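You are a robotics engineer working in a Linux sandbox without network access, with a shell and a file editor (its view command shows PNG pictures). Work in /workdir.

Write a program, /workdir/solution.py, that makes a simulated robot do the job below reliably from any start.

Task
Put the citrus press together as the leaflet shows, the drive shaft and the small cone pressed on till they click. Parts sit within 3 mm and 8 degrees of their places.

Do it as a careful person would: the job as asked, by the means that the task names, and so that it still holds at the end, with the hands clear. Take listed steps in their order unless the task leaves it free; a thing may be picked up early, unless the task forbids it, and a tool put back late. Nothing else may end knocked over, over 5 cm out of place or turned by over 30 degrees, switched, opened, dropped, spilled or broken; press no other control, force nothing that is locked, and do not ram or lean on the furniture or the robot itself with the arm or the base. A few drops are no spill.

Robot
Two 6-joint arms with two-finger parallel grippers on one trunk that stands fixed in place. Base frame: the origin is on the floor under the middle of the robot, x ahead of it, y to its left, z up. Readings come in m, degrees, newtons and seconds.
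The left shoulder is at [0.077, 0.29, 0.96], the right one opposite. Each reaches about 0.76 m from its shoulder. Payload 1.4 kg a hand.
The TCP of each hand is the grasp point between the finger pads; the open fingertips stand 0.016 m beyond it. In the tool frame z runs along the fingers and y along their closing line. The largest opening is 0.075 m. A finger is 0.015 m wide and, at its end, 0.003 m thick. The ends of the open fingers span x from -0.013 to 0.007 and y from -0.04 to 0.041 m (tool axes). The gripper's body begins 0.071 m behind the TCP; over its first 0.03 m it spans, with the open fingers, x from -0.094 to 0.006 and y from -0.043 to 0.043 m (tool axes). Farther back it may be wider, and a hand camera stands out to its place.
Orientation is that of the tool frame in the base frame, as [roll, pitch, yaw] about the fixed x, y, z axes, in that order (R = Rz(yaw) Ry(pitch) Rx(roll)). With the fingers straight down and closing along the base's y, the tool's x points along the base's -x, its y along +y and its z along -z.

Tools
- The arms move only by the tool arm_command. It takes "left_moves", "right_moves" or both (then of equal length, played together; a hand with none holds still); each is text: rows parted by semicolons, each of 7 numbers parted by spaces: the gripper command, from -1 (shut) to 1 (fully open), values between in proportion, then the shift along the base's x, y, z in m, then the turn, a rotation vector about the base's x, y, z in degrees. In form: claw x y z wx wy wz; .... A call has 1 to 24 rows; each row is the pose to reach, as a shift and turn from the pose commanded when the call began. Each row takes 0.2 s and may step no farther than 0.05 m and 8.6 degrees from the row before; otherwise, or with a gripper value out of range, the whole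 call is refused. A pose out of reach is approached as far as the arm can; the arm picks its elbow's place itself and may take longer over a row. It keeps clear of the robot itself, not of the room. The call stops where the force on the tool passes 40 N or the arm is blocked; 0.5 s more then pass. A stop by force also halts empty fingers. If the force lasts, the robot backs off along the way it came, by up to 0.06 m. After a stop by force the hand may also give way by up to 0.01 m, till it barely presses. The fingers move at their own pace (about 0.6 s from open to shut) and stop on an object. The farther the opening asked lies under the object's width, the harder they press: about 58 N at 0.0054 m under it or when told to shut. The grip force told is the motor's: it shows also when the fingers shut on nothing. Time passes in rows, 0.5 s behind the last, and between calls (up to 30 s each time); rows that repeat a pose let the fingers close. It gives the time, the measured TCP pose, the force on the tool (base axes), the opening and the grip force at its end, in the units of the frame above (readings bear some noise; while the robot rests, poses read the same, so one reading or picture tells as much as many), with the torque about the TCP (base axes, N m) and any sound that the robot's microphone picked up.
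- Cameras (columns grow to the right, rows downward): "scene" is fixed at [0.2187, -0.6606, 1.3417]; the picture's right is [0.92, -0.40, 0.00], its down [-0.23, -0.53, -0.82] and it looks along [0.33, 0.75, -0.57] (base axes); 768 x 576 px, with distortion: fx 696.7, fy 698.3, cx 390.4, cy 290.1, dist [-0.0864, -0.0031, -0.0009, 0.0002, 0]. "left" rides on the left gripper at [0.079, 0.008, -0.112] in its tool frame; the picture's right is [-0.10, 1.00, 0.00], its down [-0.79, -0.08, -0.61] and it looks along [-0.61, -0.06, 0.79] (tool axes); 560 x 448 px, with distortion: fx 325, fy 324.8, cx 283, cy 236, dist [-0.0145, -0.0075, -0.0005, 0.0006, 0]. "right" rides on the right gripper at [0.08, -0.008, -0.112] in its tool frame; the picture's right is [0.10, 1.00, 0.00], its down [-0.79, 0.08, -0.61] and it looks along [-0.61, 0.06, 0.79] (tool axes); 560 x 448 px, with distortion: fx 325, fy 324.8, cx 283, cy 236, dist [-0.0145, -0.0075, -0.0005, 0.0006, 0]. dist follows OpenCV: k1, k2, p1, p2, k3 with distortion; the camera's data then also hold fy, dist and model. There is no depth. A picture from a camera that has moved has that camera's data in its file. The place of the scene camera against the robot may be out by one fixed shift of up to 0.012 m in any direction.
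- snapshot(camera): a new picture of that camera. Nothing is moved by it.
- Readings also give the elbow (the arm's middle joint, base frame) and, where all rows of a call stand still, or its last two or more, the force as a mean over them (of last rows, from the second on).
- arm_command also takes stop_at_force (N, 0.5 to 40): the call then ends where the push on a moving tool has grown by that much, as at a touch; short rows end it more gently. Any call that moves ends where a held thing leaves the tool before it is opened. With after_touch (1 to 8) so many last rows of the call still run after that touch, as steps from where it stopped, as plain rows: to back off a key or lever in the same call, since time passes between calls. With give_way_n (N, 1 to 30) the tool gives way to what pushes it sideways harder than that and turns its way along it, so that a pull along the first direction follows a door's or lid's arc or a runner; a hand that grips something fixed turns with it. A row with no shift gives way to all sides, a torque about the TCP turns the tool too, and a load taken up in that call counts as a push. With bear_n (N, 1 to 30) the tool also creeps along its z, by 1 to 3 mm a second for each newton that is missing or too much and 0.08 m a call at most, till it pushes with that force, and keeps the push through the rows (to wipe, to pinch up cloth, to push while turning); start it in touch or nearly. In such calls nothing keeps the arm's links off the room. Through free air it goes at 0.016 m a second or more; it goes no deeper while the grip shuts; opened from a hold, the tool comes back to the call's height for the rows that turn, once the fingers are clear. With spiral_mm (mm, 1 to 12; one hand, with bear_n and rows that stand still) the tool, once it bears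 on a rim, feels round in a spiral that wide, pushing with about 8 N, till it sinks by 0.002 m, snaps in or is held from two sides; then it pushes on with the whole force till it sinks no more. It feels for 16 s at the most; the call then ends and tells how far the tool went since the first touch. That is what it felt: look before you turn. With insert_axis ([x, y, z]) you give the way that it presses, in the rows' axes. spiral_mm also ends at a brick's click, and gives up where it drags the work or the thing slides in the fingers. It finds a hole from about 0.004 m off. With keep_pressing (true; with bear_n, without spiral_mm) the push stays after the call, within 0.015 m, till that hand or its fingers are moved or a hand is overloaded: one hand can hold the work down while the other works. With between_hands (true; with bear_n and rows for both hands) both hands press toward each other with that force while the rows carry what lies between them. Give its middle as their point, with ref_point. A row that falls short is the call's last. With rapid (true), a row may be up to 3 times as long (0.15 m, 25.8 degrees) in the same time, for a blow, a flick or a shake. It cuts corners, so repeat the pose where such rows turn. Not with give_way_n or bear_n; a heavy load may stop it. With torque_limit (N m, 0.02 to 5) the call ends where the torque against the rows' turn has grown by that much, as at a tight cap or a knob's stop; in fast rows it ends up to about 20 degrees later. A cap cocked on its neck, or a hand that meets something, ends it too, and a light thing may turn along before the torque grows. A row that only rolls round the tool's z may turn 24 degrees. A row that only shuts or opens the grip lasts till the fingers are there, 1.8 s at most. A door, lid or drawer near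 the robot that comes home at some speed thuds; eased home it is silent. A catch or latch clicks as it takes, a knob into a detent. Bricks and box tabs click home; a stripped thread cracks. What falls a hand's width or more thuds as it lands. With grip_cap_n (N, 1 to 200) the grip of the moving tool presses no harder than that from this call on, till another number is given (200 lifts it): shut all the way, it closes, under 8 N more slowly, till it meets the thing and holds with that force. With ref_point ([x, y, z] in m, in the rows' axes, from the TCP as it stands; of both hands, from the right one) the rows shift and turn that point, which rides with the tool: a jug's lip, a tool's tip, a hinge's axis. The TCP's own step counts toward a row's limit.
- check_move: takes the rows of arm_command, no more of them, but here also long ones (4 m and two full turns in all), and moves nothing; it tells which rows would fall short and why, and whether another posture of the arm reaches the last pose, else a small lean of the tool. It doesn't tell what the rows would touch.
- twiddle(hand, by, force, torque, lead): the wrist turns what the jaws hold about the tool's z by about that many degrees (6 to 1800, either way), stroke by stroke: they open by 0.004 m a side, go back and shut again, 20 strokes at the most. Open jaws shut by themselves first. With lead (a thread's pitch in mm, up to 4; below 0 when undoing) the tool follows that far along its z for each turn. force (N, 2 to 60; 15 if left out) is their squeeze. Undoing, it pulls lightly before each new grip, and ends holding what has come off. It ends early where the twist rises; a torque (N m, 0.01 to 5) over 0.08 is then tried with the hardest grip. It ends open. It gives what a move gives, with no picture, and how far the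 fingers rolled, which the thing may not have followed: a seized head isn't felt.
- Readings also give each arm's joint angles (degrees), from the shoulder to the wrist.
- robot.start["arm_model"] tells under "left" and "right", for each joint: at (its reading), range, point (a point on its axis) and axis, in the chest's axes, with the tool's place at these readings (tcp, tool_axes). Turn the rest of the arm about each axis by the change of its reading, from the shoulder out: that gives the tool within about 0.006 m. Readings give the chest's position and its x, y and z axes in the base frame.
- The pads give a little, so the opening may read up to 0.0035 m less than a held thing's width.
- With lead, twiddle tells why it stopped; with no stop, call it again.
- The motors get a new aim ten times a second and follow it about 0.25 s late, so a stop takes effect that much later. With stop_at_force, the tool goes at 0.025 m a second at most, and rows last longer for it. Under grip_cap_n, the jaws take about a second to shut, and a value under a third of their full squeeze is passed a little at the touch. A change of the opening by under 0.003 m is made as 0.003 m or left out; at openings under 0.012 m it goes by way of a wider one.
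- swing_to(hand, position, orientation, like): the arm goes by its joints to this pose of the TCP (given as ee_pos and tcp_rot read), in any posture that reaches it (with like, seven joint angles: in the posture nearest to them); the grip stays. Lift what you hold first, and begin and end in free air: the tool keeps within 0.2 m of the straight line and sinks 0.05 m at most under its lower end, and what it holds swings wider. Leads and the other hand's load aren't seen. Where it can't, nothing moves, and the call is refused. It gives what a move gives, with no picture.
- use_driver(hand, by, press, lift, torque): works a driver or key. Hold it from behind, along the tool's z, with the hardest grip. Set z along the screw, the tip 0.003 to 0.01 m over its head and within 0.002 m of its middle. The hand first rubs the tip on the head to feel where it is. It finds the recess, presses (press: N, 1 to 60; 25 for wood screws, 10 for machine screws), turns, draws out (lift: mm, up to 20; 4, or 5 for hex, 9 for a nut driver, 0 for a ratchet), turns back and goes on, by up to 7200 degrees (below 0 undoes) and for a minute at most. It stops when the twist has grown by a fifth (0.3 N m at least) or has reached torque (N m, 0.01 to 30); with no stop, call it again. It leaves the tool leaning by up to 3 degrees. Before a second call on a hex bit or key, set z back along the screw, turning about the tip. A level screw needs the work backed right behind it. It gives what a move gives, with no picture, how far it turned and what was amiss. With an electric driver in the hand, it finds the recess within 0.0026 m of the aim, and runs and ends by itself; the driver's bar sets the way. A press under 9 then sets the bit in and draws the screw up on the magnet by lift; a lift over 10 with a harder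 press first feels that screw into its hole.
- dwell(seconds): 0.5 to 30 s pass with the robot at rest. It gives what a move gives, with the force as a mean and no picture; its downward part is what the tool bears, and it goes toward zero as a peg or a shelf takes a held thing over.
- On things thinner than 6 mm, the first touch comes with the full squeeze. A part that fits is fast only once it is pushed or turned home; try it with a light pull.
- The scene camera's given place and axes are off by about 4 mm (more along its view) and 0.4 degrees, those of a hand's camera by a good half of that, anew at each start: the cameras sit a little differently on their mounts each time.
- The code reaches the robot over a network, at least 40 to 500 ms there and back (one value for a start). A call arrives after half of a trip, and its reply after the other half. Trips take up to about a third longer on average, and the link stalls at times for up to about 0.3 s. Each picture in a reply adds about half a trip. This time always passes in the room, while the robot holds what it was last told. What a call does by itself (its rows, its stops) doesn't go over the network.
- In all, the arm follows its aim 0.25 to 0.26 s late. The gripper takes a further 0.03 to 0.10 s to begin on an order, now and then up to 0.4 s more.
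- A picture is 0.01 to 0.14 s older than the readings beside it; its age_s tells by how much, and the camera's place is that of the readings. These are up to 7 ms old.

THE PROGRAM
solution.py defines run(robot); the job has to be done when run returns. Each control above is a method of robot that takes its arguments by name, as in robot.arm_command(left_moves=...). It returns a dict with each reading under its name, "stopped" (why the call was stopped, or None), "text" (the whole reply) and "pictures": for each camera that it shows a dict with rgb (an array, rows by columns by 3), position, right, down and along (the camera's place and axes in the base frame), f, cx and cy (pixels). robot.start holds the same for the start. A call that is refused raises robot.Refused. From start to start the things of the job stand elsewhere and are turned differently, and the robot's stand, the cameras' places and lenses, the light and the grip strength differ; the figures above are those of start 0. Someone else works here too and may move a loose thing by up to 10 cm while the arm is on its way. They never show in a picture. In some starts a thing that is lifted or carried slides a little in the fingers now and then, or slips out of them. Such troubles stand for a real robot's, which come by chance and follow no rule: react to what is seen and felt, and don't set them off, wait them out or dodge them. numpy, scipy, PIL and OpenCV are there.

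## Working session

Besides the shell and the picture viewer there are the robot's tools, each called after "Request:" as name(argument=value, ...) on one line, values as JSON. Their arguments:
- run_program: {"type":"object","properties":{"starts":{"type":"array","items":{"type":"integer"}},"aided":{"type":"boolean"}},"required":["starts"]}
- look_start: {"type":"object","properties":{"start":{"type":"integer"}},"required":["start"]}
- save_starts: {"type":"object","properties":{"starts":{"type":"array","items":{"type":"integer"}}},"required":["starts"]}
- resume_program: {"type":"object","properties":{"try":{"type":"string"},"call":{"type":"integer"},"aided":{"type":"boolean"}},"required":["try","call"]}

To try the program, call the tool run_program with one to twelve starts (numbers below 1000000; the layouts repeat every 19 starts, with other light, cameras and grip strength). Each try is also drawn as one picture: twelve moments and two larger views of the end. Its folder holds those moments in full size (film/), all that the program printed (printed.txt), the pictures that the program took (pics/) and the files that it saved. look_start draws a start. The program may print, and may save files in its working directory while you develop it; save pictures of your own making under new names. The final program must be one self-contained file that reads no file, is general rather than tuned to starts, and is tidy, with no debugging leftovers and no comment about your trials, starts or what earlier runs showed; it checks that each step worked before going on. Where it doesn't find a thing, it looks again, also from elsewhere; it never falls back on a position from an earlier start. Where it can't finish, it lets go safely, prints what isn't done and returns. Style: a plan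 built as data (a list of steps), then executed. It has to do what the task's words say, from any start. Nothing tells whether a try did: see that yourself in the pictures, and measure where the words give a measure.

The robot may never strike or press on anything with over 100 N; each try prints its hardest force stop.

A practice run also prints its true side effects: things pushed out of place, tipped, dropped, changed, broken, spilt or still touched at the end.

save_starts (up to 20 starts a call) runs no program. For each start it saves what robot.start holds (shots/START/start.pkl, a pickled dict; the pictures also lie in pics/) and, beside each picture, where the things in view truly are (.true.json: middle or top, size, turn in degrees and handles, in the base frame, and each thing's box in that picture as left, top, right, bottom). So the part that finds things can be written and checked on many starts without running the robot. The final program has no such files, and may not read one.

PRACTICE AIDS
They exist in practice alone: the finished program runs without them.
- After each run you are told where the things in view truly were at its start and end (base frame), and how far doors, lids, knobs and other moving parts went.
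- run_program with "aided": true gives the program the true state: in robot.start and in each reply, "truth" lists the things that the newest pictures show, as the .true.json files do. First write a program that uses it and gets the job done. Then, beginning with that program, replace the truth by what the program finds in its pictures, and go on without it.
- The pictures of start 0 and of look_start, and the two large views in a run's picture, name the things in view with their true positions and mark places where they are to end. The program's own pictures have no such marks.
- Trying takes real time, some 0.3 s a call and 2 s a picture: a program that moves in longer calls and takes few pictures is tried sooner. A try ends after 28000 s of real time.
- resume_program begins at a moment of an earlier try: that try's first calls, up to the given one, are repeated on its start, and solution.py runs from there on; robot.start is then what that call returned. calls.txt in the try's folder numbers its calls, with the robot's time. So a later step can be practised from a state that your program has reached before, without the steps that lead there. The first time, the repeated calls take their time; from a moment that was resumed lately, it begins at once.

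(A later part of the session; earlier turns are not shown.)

View /workdir/tmp/leaf0.png

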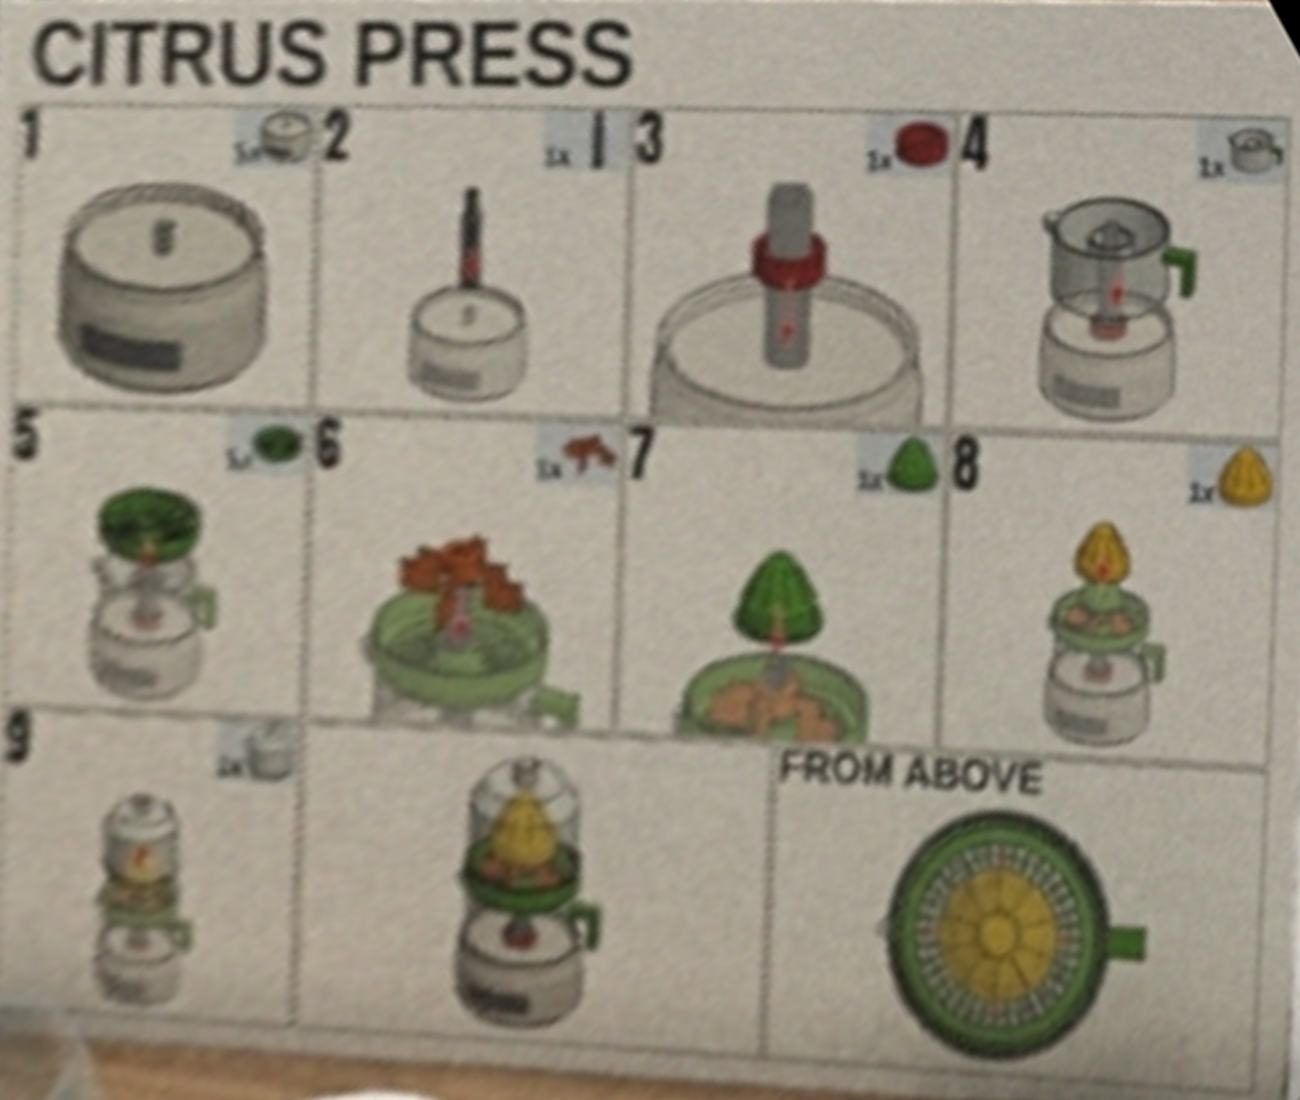

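View /workdir/tmp/sc0.png

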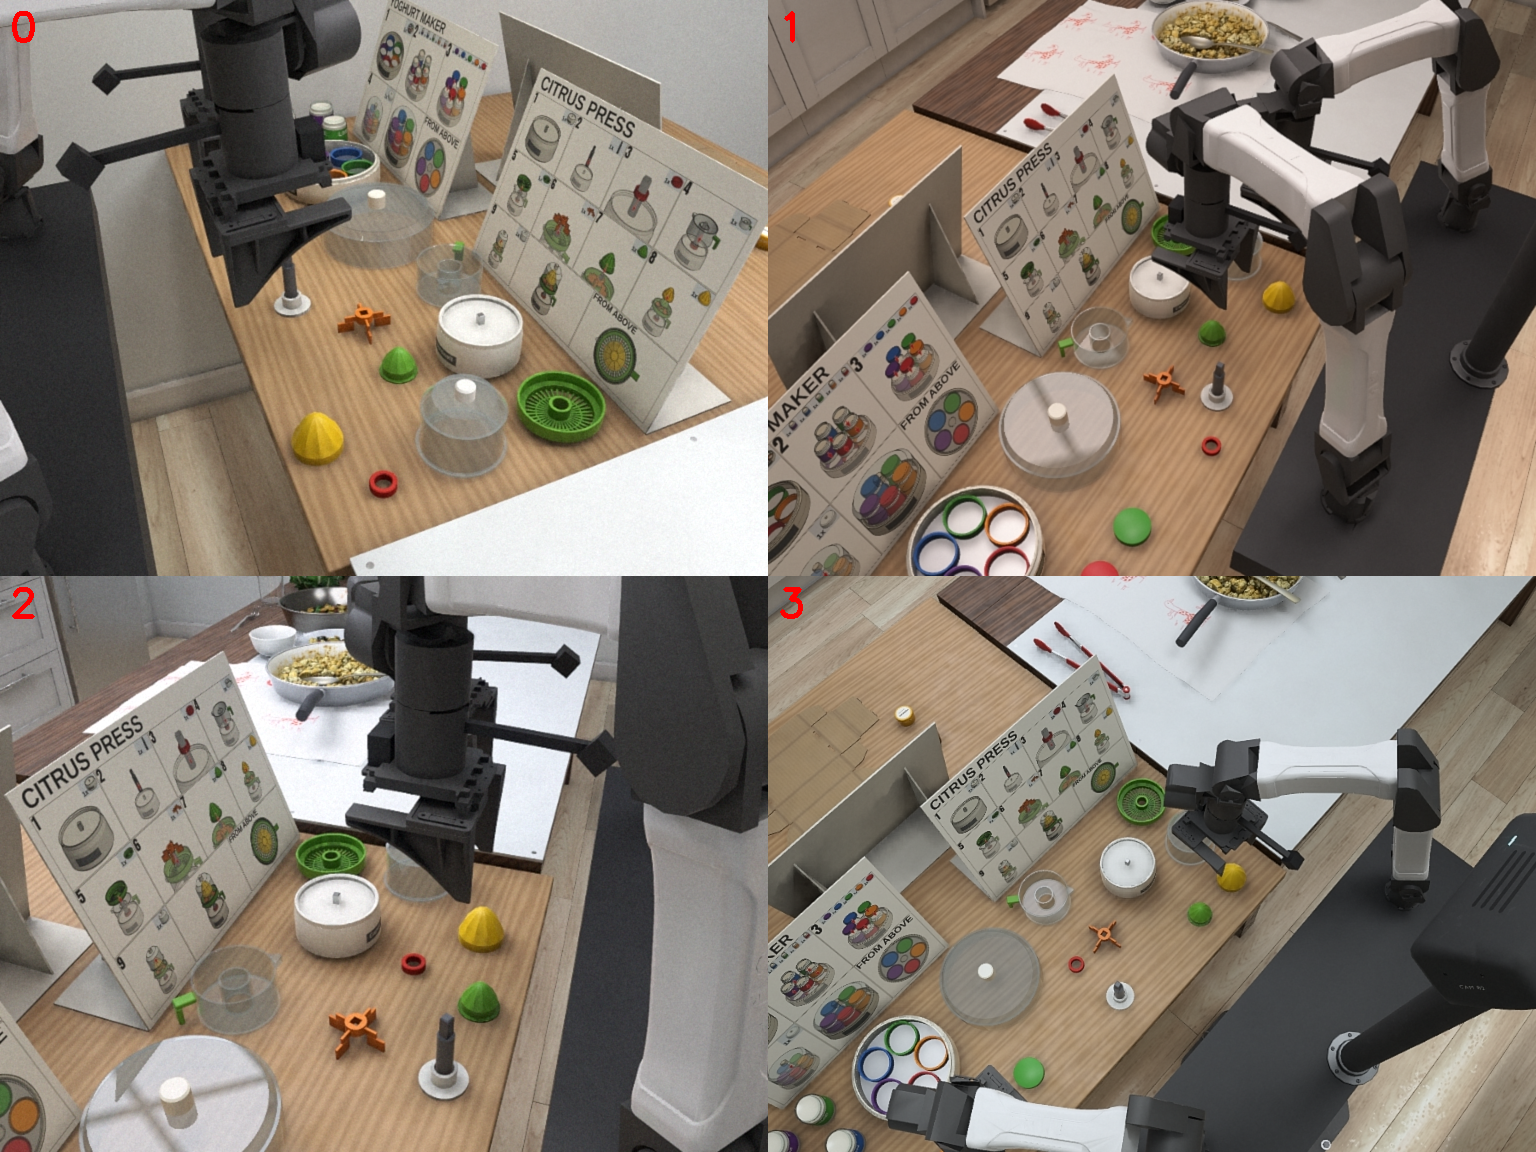

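View /workdir/tmp/sc1.png

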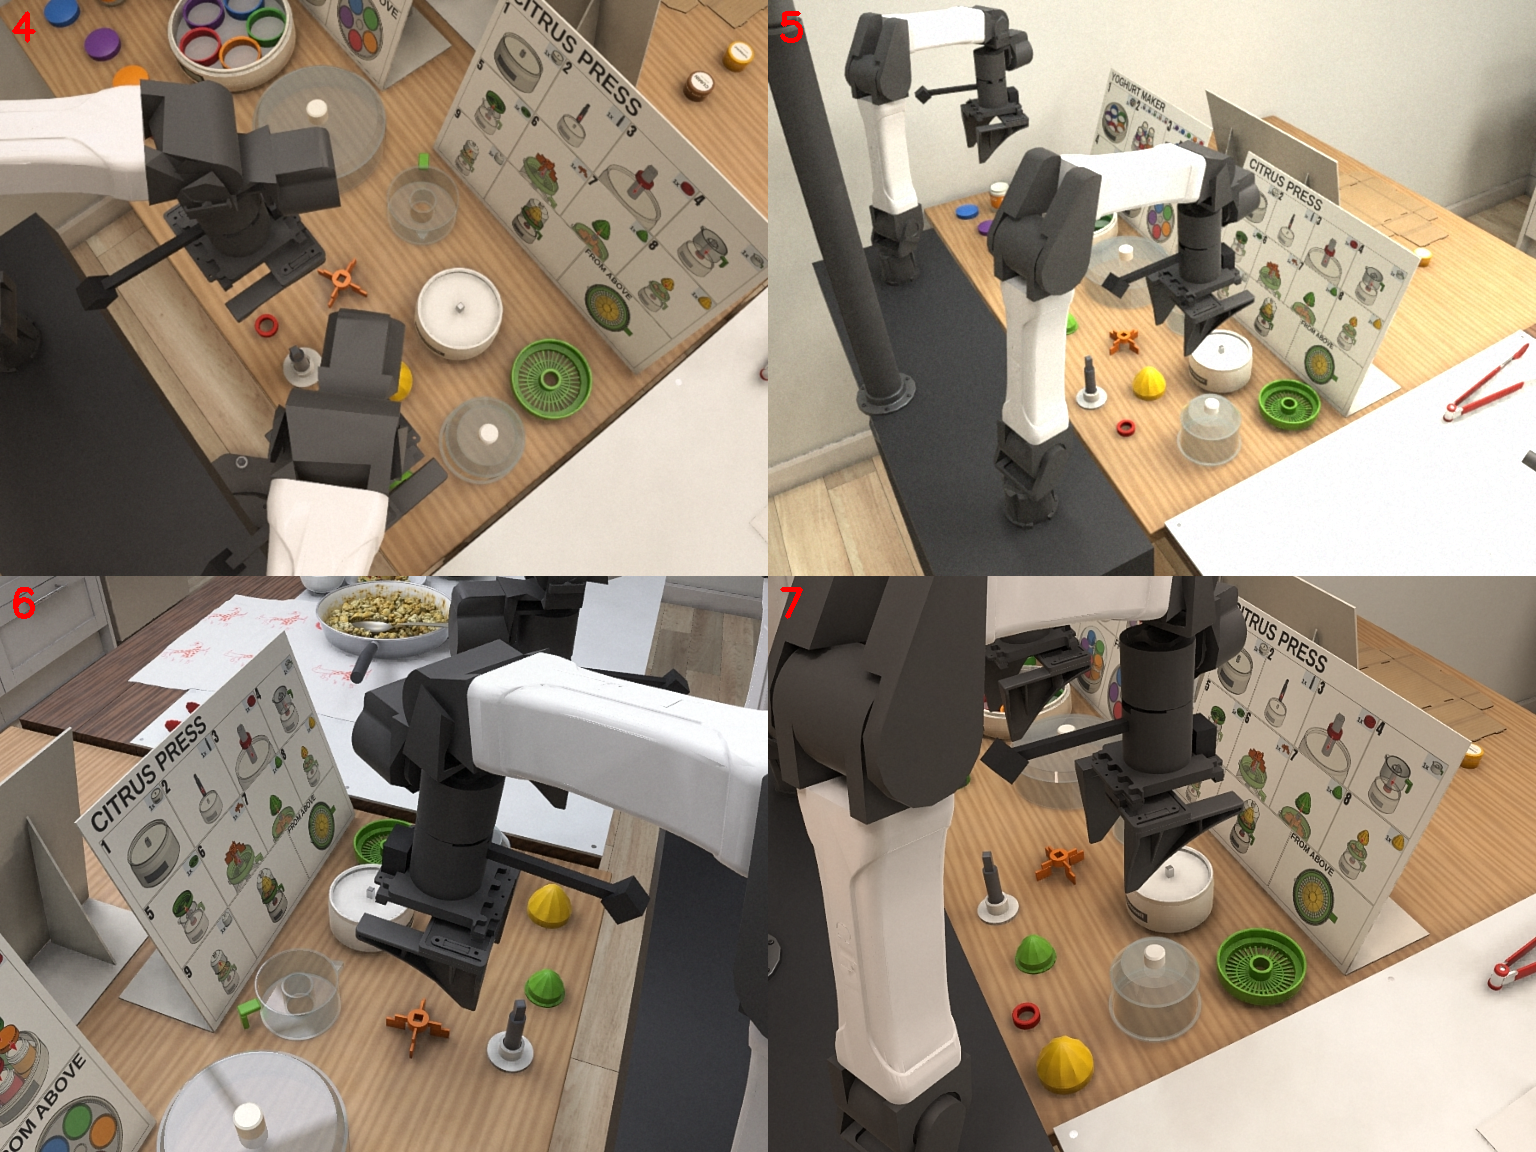

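View /workdir/tmp/sc2.png

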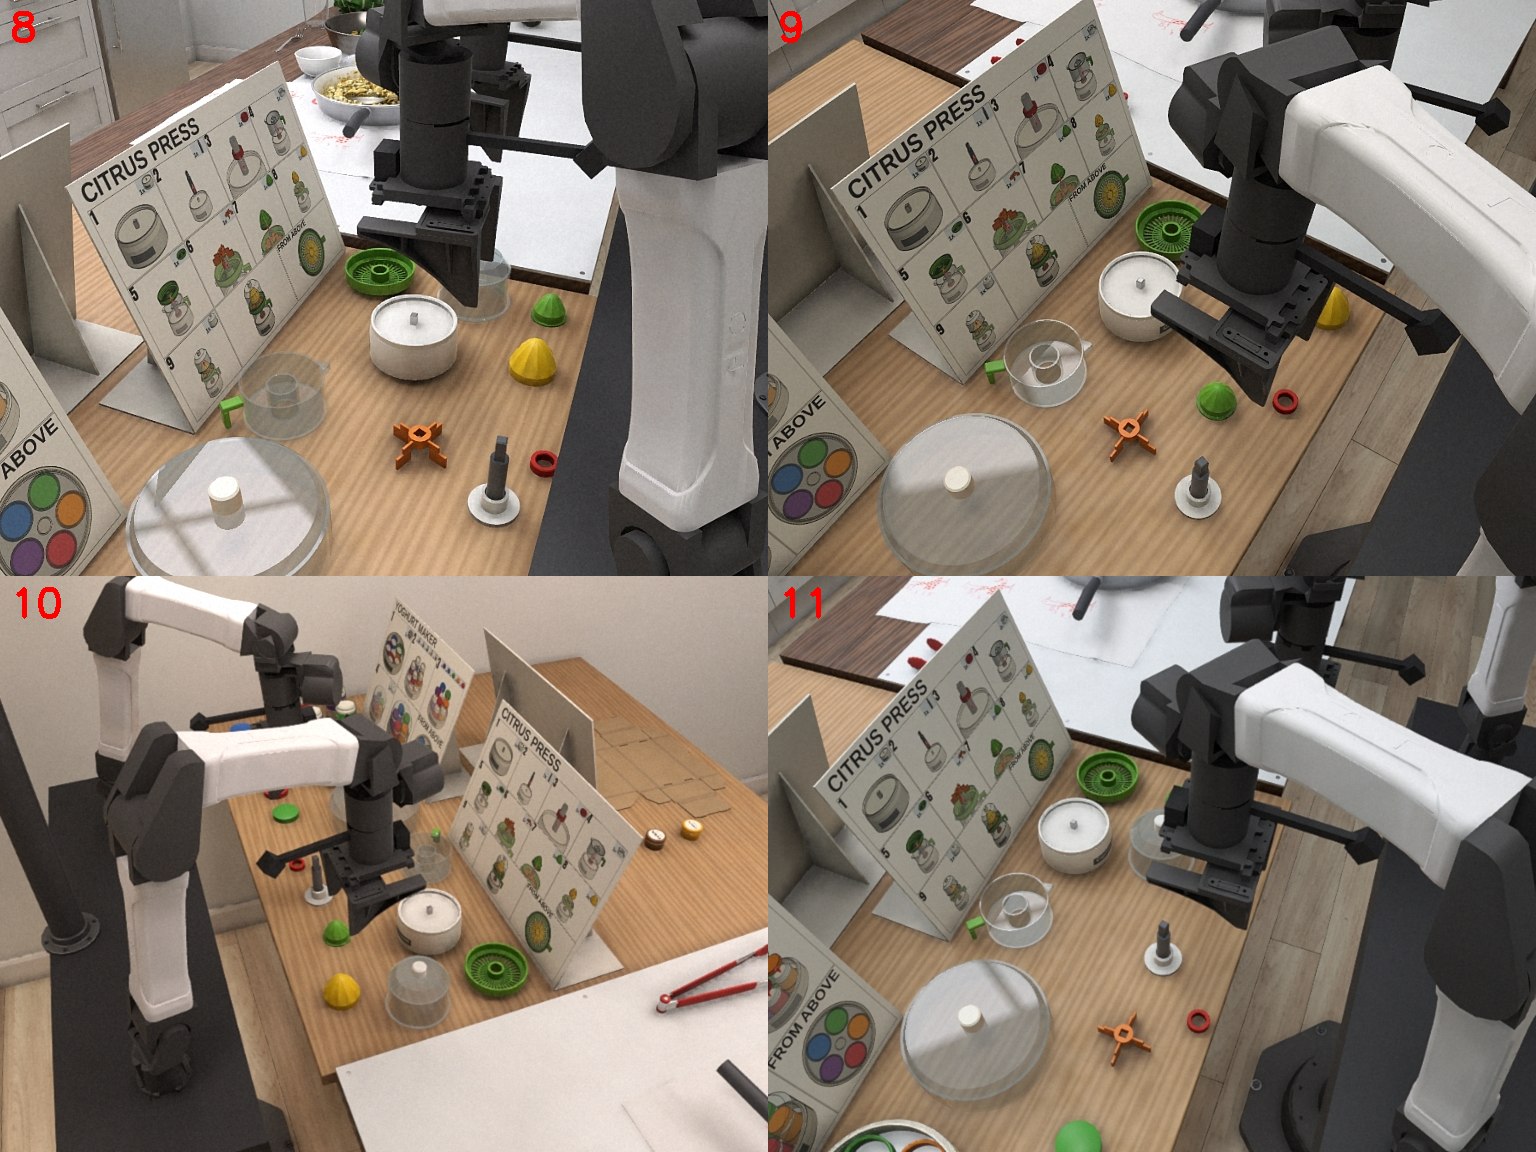

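View /workdir/tmp/sc3.png

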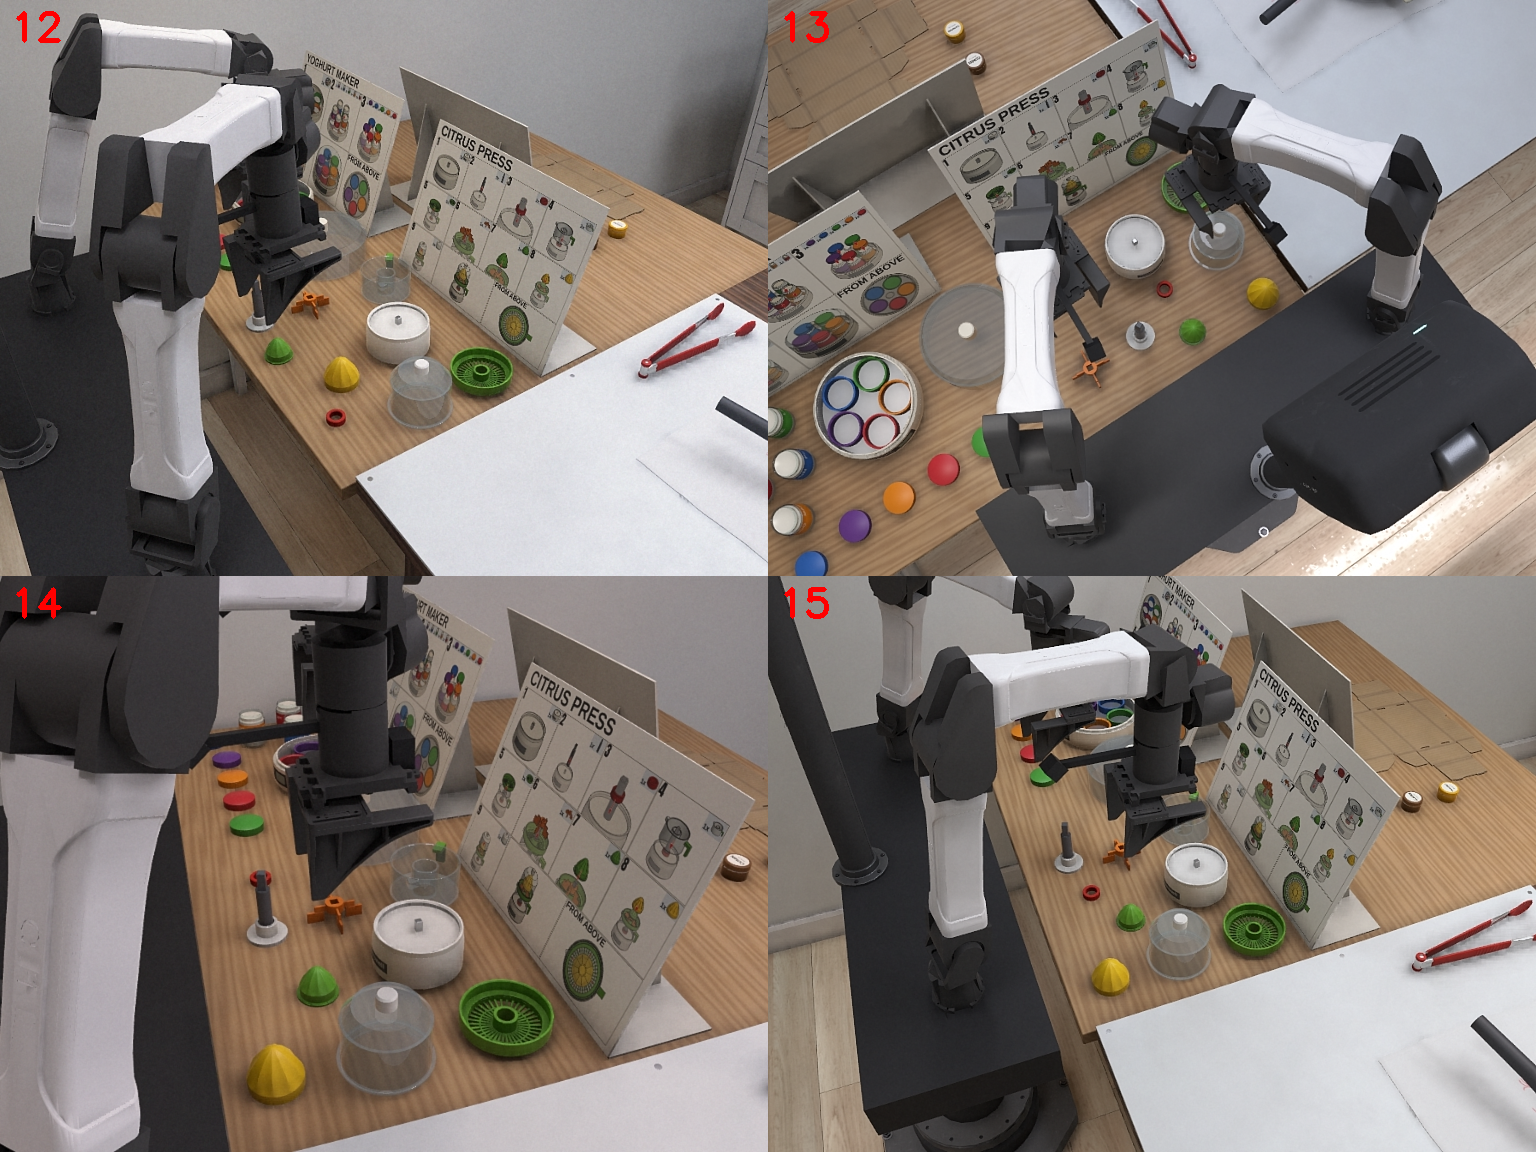

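View /workdir/tmp/sc4.png

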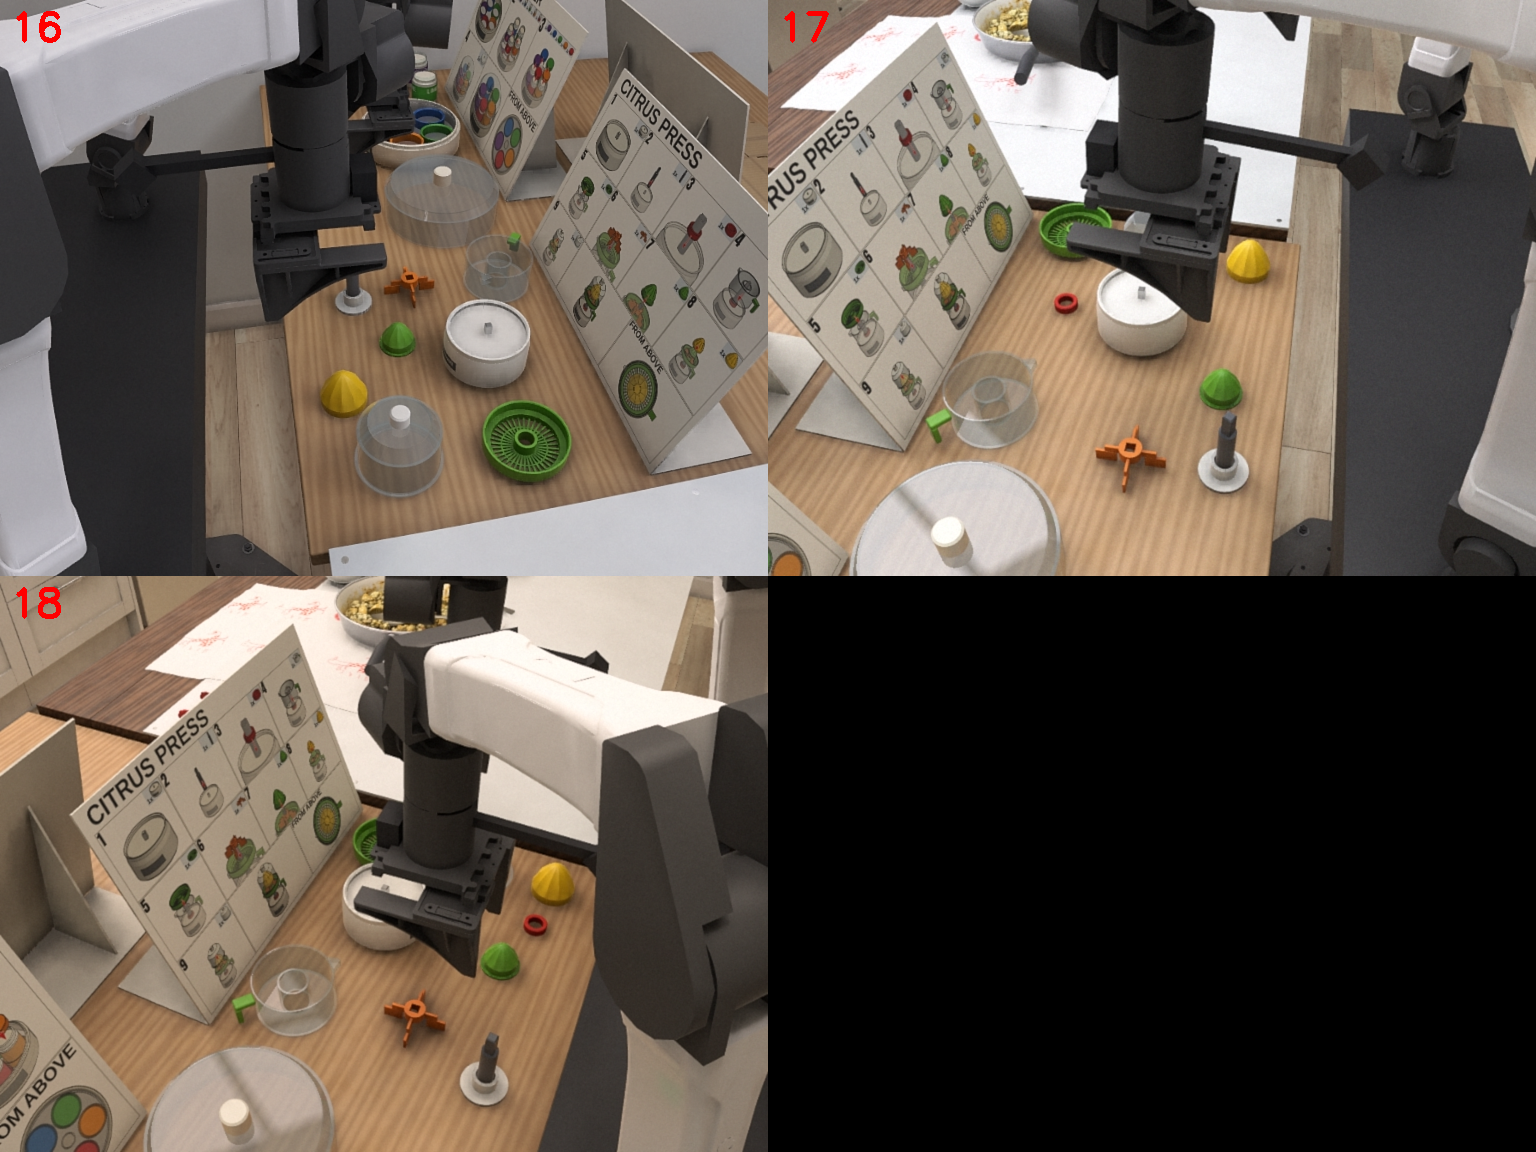

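Request:
look_start(start=17)

```text
t: 0.0
left_ee_pos: [0.2966, 0.1527, 1.0135]
left_tcp_rot: [179.8, -0.4, -180.0]
left_wrist_force: [-0.4, -0.1, -0.7]
left_ft_torque: [0.04, -0.03, 0.01]
left_grip_width: 0.075
left_gripper_force: 0.1
left_joint angles: [27.7, 10.6, 0.0, 85.4, 84.4, 90.0, 27.7]
left_elbow: [0.121, 0.268, 1.2188]
right_ee_pos: [0.2679, -0.4558, 0.9743]
right_tcp_rot: [-179.4, 0.1, 179.8]
right_wrist_force: [0.1, 0.0, 0.1]
right_ft_torque: [-0.03, -0.01, 0.01]
right_grip_width: 0.075
right_gripper_force: 0.1
right_joint angles: [-31.5, 4.9, 0.0, 100.8, 74.0, 90.5, -31.3]
right_elbow: [0.0961, -0.3219, 1.223]
chest position: [-0.0001, -0.0, 0.96]
chest axes: [[1.0, 0.0, 0.0], [0.0, 1.0, 0.0], [0.0, 0.0, 1.0]]
pictures: runs/002_start17/pics/000_scene.png, runs/002_start17/pics/000_right.png, runs/002_start17/pics/000_left.png
```

View /workdir/runs/002_start17/pics/000_scene.png

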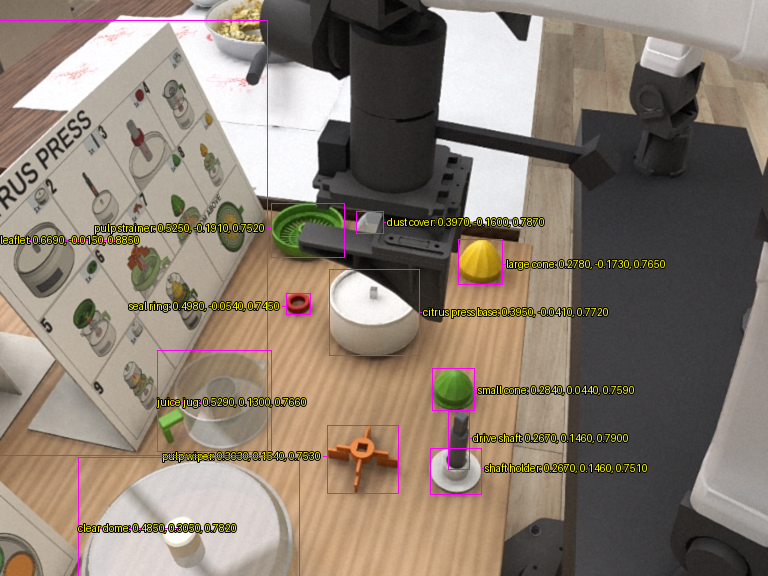

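```bash
cd /workdir; python3 - <<'E'
import pickle,numpy as np,json
np.set_printoptions(precision=3,suppress=True,linewidth=200)
for i in range(19):
    s=pickle.load(open(f'shots/{i}/start.pkl','rb'))
    p=s['pictures']
    print(i,'scene',p['scene']['position'],p['scene']['f'],p['scene']['rgb'].shape,'L',s['left_ee_pos'],'R',s['right_ee_pos'], 'f',p['left']['f'],p['right']['f'],p['left']['cx'],p['left']['cy'],p['left']['rgb'].shape,p['left']['dist'][:2], s['chest position'])
from scipy.spatial.transform import Rotation as R
for i in range(19):
    s=pickle.load(open(f'shots/{i}/start.pkl','rb'))
    o=[]
    for h in ['left','right']:
        p=s['pictures'][h]
        Rt=R.from_euler('xyz',s[h+'_tcp_rot'],degrees=True).as_matrix()
        o+=[Rt.T@(p['position']-s[h+'_ee_pos']),Rt.T@p['along']]
    print(i,*o)
E
```

```text
0 scene [ 0.219 -0.661  1.342] 696.7 (576, 768, 3) L [0.31, 0.1253, 0.9758] R [0.2852, -0.1706, 1.0174] f 325.0 325.0 283.0 236.0 (448, 560, 3) [-0.015 -0.007] [0.0, -0.0001, 0.9601]
1 scene [0.079 0.771 1.76 ] 720.0 (576, 768, 3) L [0.3006, 0.1459, 1.0157] R [0.2683, -0.052, 0.9756] f 325.0 325.0 283.0 236.0 (448, 560, 3) [-0.015 -0.007] [0.0, 0.0001, 0.9598]
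2 scene [0.181 0.572 1.356] 720.0 (576, 768, 3) L [0.2617, 0.0787, 1.0009] R [0.305, -0.1402, 0.9776] f 325.0 325.0 283.0 236.0 (448, 560, 3) [-0.015 -0.007] [0.0001, 0.0, 0.96]
3 scene [0.092 0.338 2.083] 720.0 (576, 768, 3) L [0.2644, 0.4594, 0.9752] R [0.3136, -0.1115, 0.9757] f 325.0 325.0 283.0 236.0 (448, 560, 3) [-0.015 -0.007] [-0.0, -0.0, 0.9598]
4 scene [ 0.289 -0.126  1.665] 720.0 (576, 768, 3) L [0.2924, 0.1593, 0.9757] R [0.2613, -0.0742, 0.9756] f 325.0 325.0 283.0 236.0 (448, 560, 3) [-0.015 -0.007] [-0.0, 0.0002, 0.9599]
5 scene [-0.101 -0.866  1.622] 720.0 (576, 768, 3) L [0.2783, 0.437, 1.0042] R [0.3266, -0.2202, 0.9755] f 325.0 325.0 283.0 236.0 (448, 560, 3) [-0.015 -0.007] [-0.0, -0.0, 0.9601]
6 scene [0.241 0.503 1.457] 720.0 (576, 768, 3) L [0.3096, 0.1266, 0.9754] R [0.2929, -0.1608, 0.9756] f 325.0 325.0 283.0 236.0 (448, 560, 3) [-0.015 -0.007] [0.0, 0.0001, 0.9601]
7 scene [ 0.107 -0.595  1.394] 720.0 (576, 768, 3) L [0.2999, 0.1412, 0.9753] R [0.3014, -0.1434, 0.9755] f 325.0 325.0 283.0 236.0 (448, 560, 3) [-0.015 -0.007] [-0.0001, 0.0001, 0.9601]
8 scene [0.155 0.601 1.335] 720.0 (576, 768, 3) L [0.267, 0.0594, 0.9769] R [0.3108, -0.2406, 0.9767] f 325.0 325.0 283.0 236.0 (448, 560, 3) [-0.015 -0.007] [0.0001, 0.0002, 0.9599]
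9 scene [0.198 0.478 1.528] 720.0 (576, 768, 3) L [0.2888, 0.1678, 1.023] R [0.3153, -0.1117, 0.9759] f 325.0 325.0 283.0 236.0 (448, 560, 3) [-0.015 -0.007] [0.0001, -0.0, 0.9601]
10 scene [ 0.156 -0.875  1.651] 720.0 (576, 768, 3) L [0.3063, 0.1314, 0.9768] R [0.3337, -0.2092, 0.9767] f 325.0 325.0 283.0 236.0 (448, 560, 3) [-0.015 -0.007] [0.0001, 0.0, 0.9599]
11 scene [0.275 0.515 1.562] 656.0 (576, 768, 3) L [0.3076, 0.1306, 0.9972] R [0.2983, -0.1474, 0.9756] f 325.0 325.0 283.0 236.0 (448, 560, 3) [-0.015 -0.007] [-0.0001, -0.0, 0.96]
12 scene [-0.002 -0.784  1.548] 720.0 (576, 768, 3) L [0.365, 0.2196, 0.9767] R [0.2593, -0.0826, 1.0214] f 325.0 325.0 283.0 236.0 (448, 560, 3) [-0.015 -0.007] [-0.0001, -0.0, 0.9602]
13 scene [0.034 0.167 2.031] 720.0 (576, 768, 3) L [0.3042, 0.1355, 1.0086] R [0.3081, -0.1346, 0.9773] f 325.0 325.0 283.0 236.0 (448, 560, 3) [-0.015 -0.007] [0.0002, -0.0001, 0.9601]
14 scene [ 0.179 -0.554  1.313] 720.0 (576, 768, 3) L [0.333, 0.2869, 1.0055] R [0.2714, -0.0213, 0.9756] f 325.0 325.0 283.0 236.0 (448, 560, 3) [-0.015 -0.007] [0.0001, -0.0001, 0.9601]
15 scene [ 0.1   -0.928  1.643] 720.0 (576, 768, 3) L [0.2649, 0.0686, 0.9758] R [0.3156, -0.2368, 1.0168] f 325.0 325.0 283.0 236.0 (448, 560, 3) [-0.015 -0.007] [0.0, -0.0, 0.96]
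16 scene [ 0.285 -0.533  1.433] 680.3 (576, 768, 3) L [0.3419, 0.2007, 0.976] R [0.2646, -0.0743, 1.0248] f 325.0 325.0 283.0 236.0 (448, 560, 3) [-0.015 -0.007] [-0.0, -0.0001, 0.9602]
17 scene [0.253 0.55  1.377] 696.5 (576, 768, 3) L [0.2966, 0.1527, 1.0135] R [0.2679, -0.4558, 0.9743] f 325.0 325.0 283.0 236.0 (448, 560, 3) [-0.015 -0.007] [-0.0001, -0.0, 0.96]
18 scene [0.179 0.49  1.463] 720.0 (576, 768, 3) L [0.263, 0.076, 0.9757] R [0.3393, -0.2001, 0.9755] f 325.0 325.0 283.0 236.0 (448, 560, 3) [-0.015 -0.007] [-0.0001, -0.0002, 0.96]
0 [ 0.081  0.009 -0.111] [-0.609 -0.061  0.791] [ 0.08  -0.007 -0.111] [-0.609  0.059  0.791]
1 [ 0.081  0.008 -0.112] [-0.607 -0.061  0.792] [ 0.081 -0.007 -0.111] [-0.607  0.059  0.792]
2 [ 0.078  0.008 -0.112] [-0.609 -0.059  0.791] [ 0.079 -0.008 -0.111] [-0.61  0.06  0.79]
3 [ 0.078  0.007 -0.112] [-0.61  -0.059  0.79 ] [ 0.078 -0.009 -0.111] [-0.61  0.06  0.79]
4 [ 0.079  0.009 -0.112] [-0.609 -0.059  0.791] [ 0.079 -0.007 -0.112] [-0.608  0.061  0.792]
5 [ 0.08   0.006 -0.111] [-0.611 -0.06   0.79 ] [ 0.08  -0.009 -0.112] [-0.609  0.06   0.791]
6 [ 0.08   0.006 -0.112] [-0.609 -0.06   0.791] [ 0.081 -0.009 -0.111] [-0.609  0.061  0.791]
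7 [ 0.081  0.007 -0.111] [-0.609 -0.059  0.791] [ 0.08  -0.008 -0.111] [-0.609  0.059  0.791]
8 [ 0.078  0.009 -0.112] [-0.609 -0.06   0.791] [ 0.078 -0.008 -0.111] [-0.61  0.06  0.79]
9 [ 0.081  0.006 -0.111] [-0.608 -0.059  0.792] [ 0.081 -0.009 -0.111] [-0.609  0.06   0.791]
10 [ 0.078  0.007 -0.112] [-0.609 -0.059  0.791] [ 0.079 -0.008 -0.111] [-0.61   0.059  0.79 ]
11 [ 0.078  0.009 -0.112] [-0.608 -0.06   0.792] [ 0.078 -0.008 -0.112] [-0.609  0.059  0.791]
12 [ 0.08   0.006 -0.112] [-0.608 -0.06   0.791] [ 0.08  -0.009 -0.111] [-0.609  0.061  0.791]
13 [ 0.081  0.007 -0.112] [-0.608 -0.06   0.791] [ 0.081 -0.008 -0.111] [-0.608  0.059  0.792]
14 [ 0.078  0.008 -0.112] [-0.608 -0.061  0.792] [ 0.079 -0.008 -0.111] [-0.608  0.058  0.792]
15 [ 0.078  0.009 -0.112] [-0.608 -0.06   0.791] [ 0.078 -0.007 -0.111] [-0.609  0.059  0.791]
16 [ 0.078  0.007 -0.111] [-0.609 -0.058  0.791] [ 0.079 -0.008 -0.111] [-0.609  0.061  0.791]
17 [ 0.08   0.009 -0.112] [-0.609 -0.059  0.791] [ 0.08  -0.007 -0.111] [-0.608  0.06   0.792]
18 [ 0.079  0.009 -0.112] [-0.608 -0.063  0.792] [ 0.078 -0.007 -0.111] [-0.608  0.058  0.792]
```

```bash
cd /workdir; mkdir -p dev; cat > dev/lib0.py <<'E'
import pickle, time, os
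import numpy as np
from scipy.spatial.transform import Rotation as Rot
np.set_printoptions(precision=4, suppress=True, linewidth=200)
DOWN = np.diag([-1.0, 1.0, -1.0])
LOG = []
def rz(d): return Rot.from_euler('z', d, degrees=True).as_matrix()
def ry(d): return Rot.from_euler('y', d, degrees=True).as_matrix()
def rx(d): return Rot.from_euler('x', d, degrees=True).as_matrix()
class Bot:
    def __init__(s, robot):
        s.r = robot; s.last = robot.start; s.grip = {'left': 1.0, 'right': 1.0}
        LOG.append(('start', {}, robot.start))
    def call(s, name, **kw):
        out = getattr(s.r, name)(**kw)
        LOG.append((name, kw, out))
        if 'left_ee_pos' in out: s.last = out
        return out
    def pose(s, h):
        return np.array(s.last[h + '_ee_pos']), Rot.from_euler('xyz', s.last[h + '_tcp_rot'], degrees=True).as_matrix()
    def shift(s, h, d, w=(0, 0, 0), step=0.03, hold=1, grip=None, **kw):
        d = np.array(d, float); w = np.array(w, float)
        if grip is not None: s.grip[h] = grip
        n = int(max(1, np.ceil(np.linalg.norm(d) / step), np.ceil(np.linalg.norm(w) / 7.5)))
        n = min(n, 24 - hold)
        fr = [(i + 1) / n for i in range(n)] + [1] * hold
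        rows = '; '.join(' '.join('%.5f' % v for v in [s.grip[h], *(d * f), *(w * f)]) for f in fr)
        return s.call('arm_command', **{h + '_moves': rows}, **kw)
    def goto(s, h, p, R, it=1, **kw):
        for _ in range(it):
            p0, R0 = s.pose(h)
            o = s.shift(h, np.array(p) - p0, Rot.from_matrix(R @ R0.T).as_rotvec(degrees=True), **kw)
        return o
    def err(s, h, p, R):
        p0, R0 = s.pose(h)
        return (p0 - p) * 1000, Rot.from_matrix(R0 @ R.T).as_rotvec(degrees=True)
    def snap(s, c): return s.call('snapshot', camera=c)
def save(name='log.pkl'):
    pickle.dump(LOG, open(name, 'wb'))
E
cat > dev/e1.py <<'E'
def run(robot):
    b = Bot(robot)
    print(os.getcwd(), [m for m in dir(robot) if not m.startswith('_')])
    T = {t['name']: t for t in robot.start['truth']}
    print(robot.start['truth'][0])
    try:
        o = b.shift('left', [0, 0.1, 0.05])
        print(o['text']); print(o.keys(), o['pictures'].keys())
        o = b.snap('scene'); print(o['text']); print(o.keys())
        o = b.call('check_move', right_moves='1 0.4 0 0 0 0 0; 1 0.3 0 0 0 0 0; 1 0.2 0 0.1 0 0 0'); print(o['text']); print(o.keys())
        b.shift('left', [-0.05, 0.15, 0.0])
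        for name, h, dz in [('large cone', 'right', 0.03), ('seal ring', 'right', 0.06), ('small cone', 'right', 0.07), ('citrus press base', 'right', 0.04), ('dust cover', 'right', 0.03), ('pulp strainer', 'right', 0.09), ('pulp wiper', 'right', 0.04)]:
            c = np.array(T[name]['centre']); p = np.array([c[0] + (0.02 if c[0] < 0.45 else -0.02), c[1], T[name]['foot_top_z'][1] + dz])
            p0, R0 = b.pose(h)
            b.goto(h, [p0[0], p0[1], 0.92], DOWN); b.goto(h, [p[0], p[1], 0.92], DOWN)
            o = b.goto(h, p, DOWN); print(name, b.err(h, p, DOWN), o[h + '_wrist_force'], o['stopped'], o['t'])
            o = b.goto(h, p, DOWN); print(name, b.err(h, p, DOWN), o[h + '_wrist_force'], o['stopped'], o['t'])
            b.snap(h)
        p0, R0 = b.pose(h)
        b.goto(h, [p0[0], p0[1], 0.95], DOWN)
        for y, z in [(-0.08, 0.98), (0.06, 0.98), (-0.08, 0.92)]:
            b.goto('right', [0.5, y, z], ry(-35) @ DOWN, it=2); b.snap('right')
        b.snap('scene')
    finally:
        save()
E
cat dev/lib0.py dev/e1.py > solution.py
```

```text
(no output)
```

Request:
run_program(starts=[2], aided=true)

```text
start 2: the program ran to its end; ended at 57 s after 50 calls; force stops 0; side effects: none; picture: runs/003_start2/film.png
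truly, at the start (base frame, m): citrus press base middle [0.462, -0.083, 0.772], turned -88.0 degrees; seal ring middle [0.35, -0.049, 0.745], turned 114.0 degrees; juice jug middle [0.529, 0.08, 0.766], turned 50.0 degrees; pulp strainer middle [0.527, -0.222, 0.752], turned -91.0 degrees; pulp wiper middle [0.378, 0.079, 0.753], turned -105.0 degrees; large cone middle [0.283, -0.127, 0.765], turned 172.0 degrees; dust cover middle [0.391, -0.218, 0.787], turned -83.0 degrees; drive shaft middle [0.272, 0.107, 0.79], turned -114.0 degrees; small cone middle [0.259, -0.007, 0.759], turned 131.0 degrees; shaft holder middle [0.272, 0.107, 0.751], turned -114.0 degrees; clear dome middle [0.485, 0.255, 0.782], turned -90.0 degrees; green jar lid middle [0.315, 0.33, 0.746], turned -90.0 degrees; leaflet middle [0.669, -0.065, 0.885], turned -90.0 degrees; red jar lid middle [0.315, 0.42, 0.746], turned -90.0 degrees
truly, at the end (base frame, m): citrus press base middle [0.462, -0.083, 0.772], turned -88.0 degrees; seal ring middle [0.35, -0.049, 0.745], turned 114.0 degrees; juice jug middle [0.529, 0.08, 0.766], turned 50.0 degrees; pulp strainer middle [0.527, -0.222, 0.752], turned -91.0 degrees; pulp wiper middle [0.378, 0.079, 0.753], turned -105.0 degrees; large cone middle [0.283, -0.127, 0.765], turned 172.0 degrees; dust cover middle [0.391, -0.218, 0.787], turned -83.0 degrees; drive shaft middle [0.272, 0.107, 0.79], turned -114.0 degrees; small cone middle [0.259, -0.007, 0.759], turned 131.0 degrees; leaflet middle [0.669, -0.065, 0.885], turned -90.0 degrees; green jar lid middle [0.315, 0.33, 0.746], turned -90.0 degrees; shaft holder middle [0.272, 0.107, 0.751], turned -114.0 degrees; red jar lid middle [0.315, 0.42, 0.746], turned -90.0 degrees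; clear dome middle [0.485, 0.255, 0.782], turned -90.0 degrees; yoghurt maker middle [0.48, 0.475, 0.766], turned -90.0 degrees
eft joints allow a turn about the tool's z of: [160.0, -80.0]
chest position: [0.0001, 0.0, 0.96]
chest axes: [[1.0, 0.0, 0.0], [0.0, 1.0, 0.0], [0.0, 0.0, 1.0]]
dict_keys(['stopped', 'text', 't', 'left_ee_pos', 'left_tcp_rot', 'left_wrist_force', 'left_ft_torque', 'left_grip_width', 'left_gripper_force', 'left_joint angles', 'left_elbow', 'left hand out of reach, approached as far as the arm can', 'right_ee_pos', 'right_tcp_rot', 'right_wrist_force', 'right_ft_torque', 'right_grip_width', 'right_gripper_force', 'right_joint angles', 'right_elbow', "left joints allow a turn about the tool's z of", 'chest position', 'chest axes', 'truth', 'pictures']) dict_keys([])
taken
dict_keys(['stopped', 'text', 'taken', 'truth', 'pictures'])
right hand would fall short: row 1, 2, 3 (row 1: joint 4 at its end (1 is at the shoulder); short by 0.282 m and 0.0 degrees; no clear posture reaches the last pose from here; it does with the tool turned by [21.0, -21.0, 0.0] degrees about the base axes)
dict_keys(['stopped', 'text', 'right hand would fall short', 'truth', 'pictures'])
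large cone (array([3.3, 2.8, 2.8]), array([ 0.1002, -0.1999,  0.1002])) [0.8, -0.1, 0.8] None 7.4
large cone (array([-2.4, -0.2, -2.6]), array([-0.2003,  0.2998,  0.1005])) [0.0, -0.4, -0.1] None 8.4
seal ring (array([1.2, 1.9, 1.3]), array([ 0.2998, -0.2003, -0.0995])) [-2.4, -1.9, 0.8] None 13.9
seal ring (array([0.3, 1.1, 0.4]), array([-0.1   ,  0.0001, -0.1   ])) [-0.2, 0.1, 0.7] None 14.9
small cone (array([0.9, 2.3, 3.5]), array([ 0.4003, -0.2996,  0.101 ])) [0.5, -0.6, 0.1] None 20.0
small cone (array([-1.2, -0.7, -1.4]), array([ 0. , -0. , -0.1])) [-0.4, -0.8, 1.1] None 21.1
citrus press base (array([0. , 0.4, 2.6]), array([ 0.2998, -0.2003, -0.0995])) [-4.3, -2.3, 0.4] None 26.5
citrus press base (array([-1.1,  0.1, -1.9]), array([ 0. ,  0.5, -0. ])) [-2.5, -1.1, 0.0] None 27.6
dust cover (array([0.7, 0.8, 3.1]), array([ 0.1017, -0.4996,  0.4004])) [0.5, 1.3, 0.3] None 32.5
dust cover (array([-0.8,  0.5,  0.6]), array([ 0.1002, -0.1999,  0.1002])) [0.0, 0.5, 0.6] None 33.5
pulp strainer (array([-10.9,  -1.5,   8.1]), array([-0.4018,  2.0996,  0.1073])) [0.5, 0.0, 0.0] None 38.0
pulp strainer (array([ 0.8,  0.4, -1.2]), array([ 0.1   ,  0.3   , -0.0003])) [1.9, -0.5, 0.4] None 39.1
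pulp wiper (array([  8. , -18.9,  13.7]), array([ 1.4003, -0.2988,  0.1037])) [-0.6, -1.9, 0.6] None 44.6
pulp wiper (array([  4.2, -15.8,  12.2]), array([ 1.3   , -0.1   ,  0.0011])) [-0.7, 0.0, -0.7] None 45.5
```

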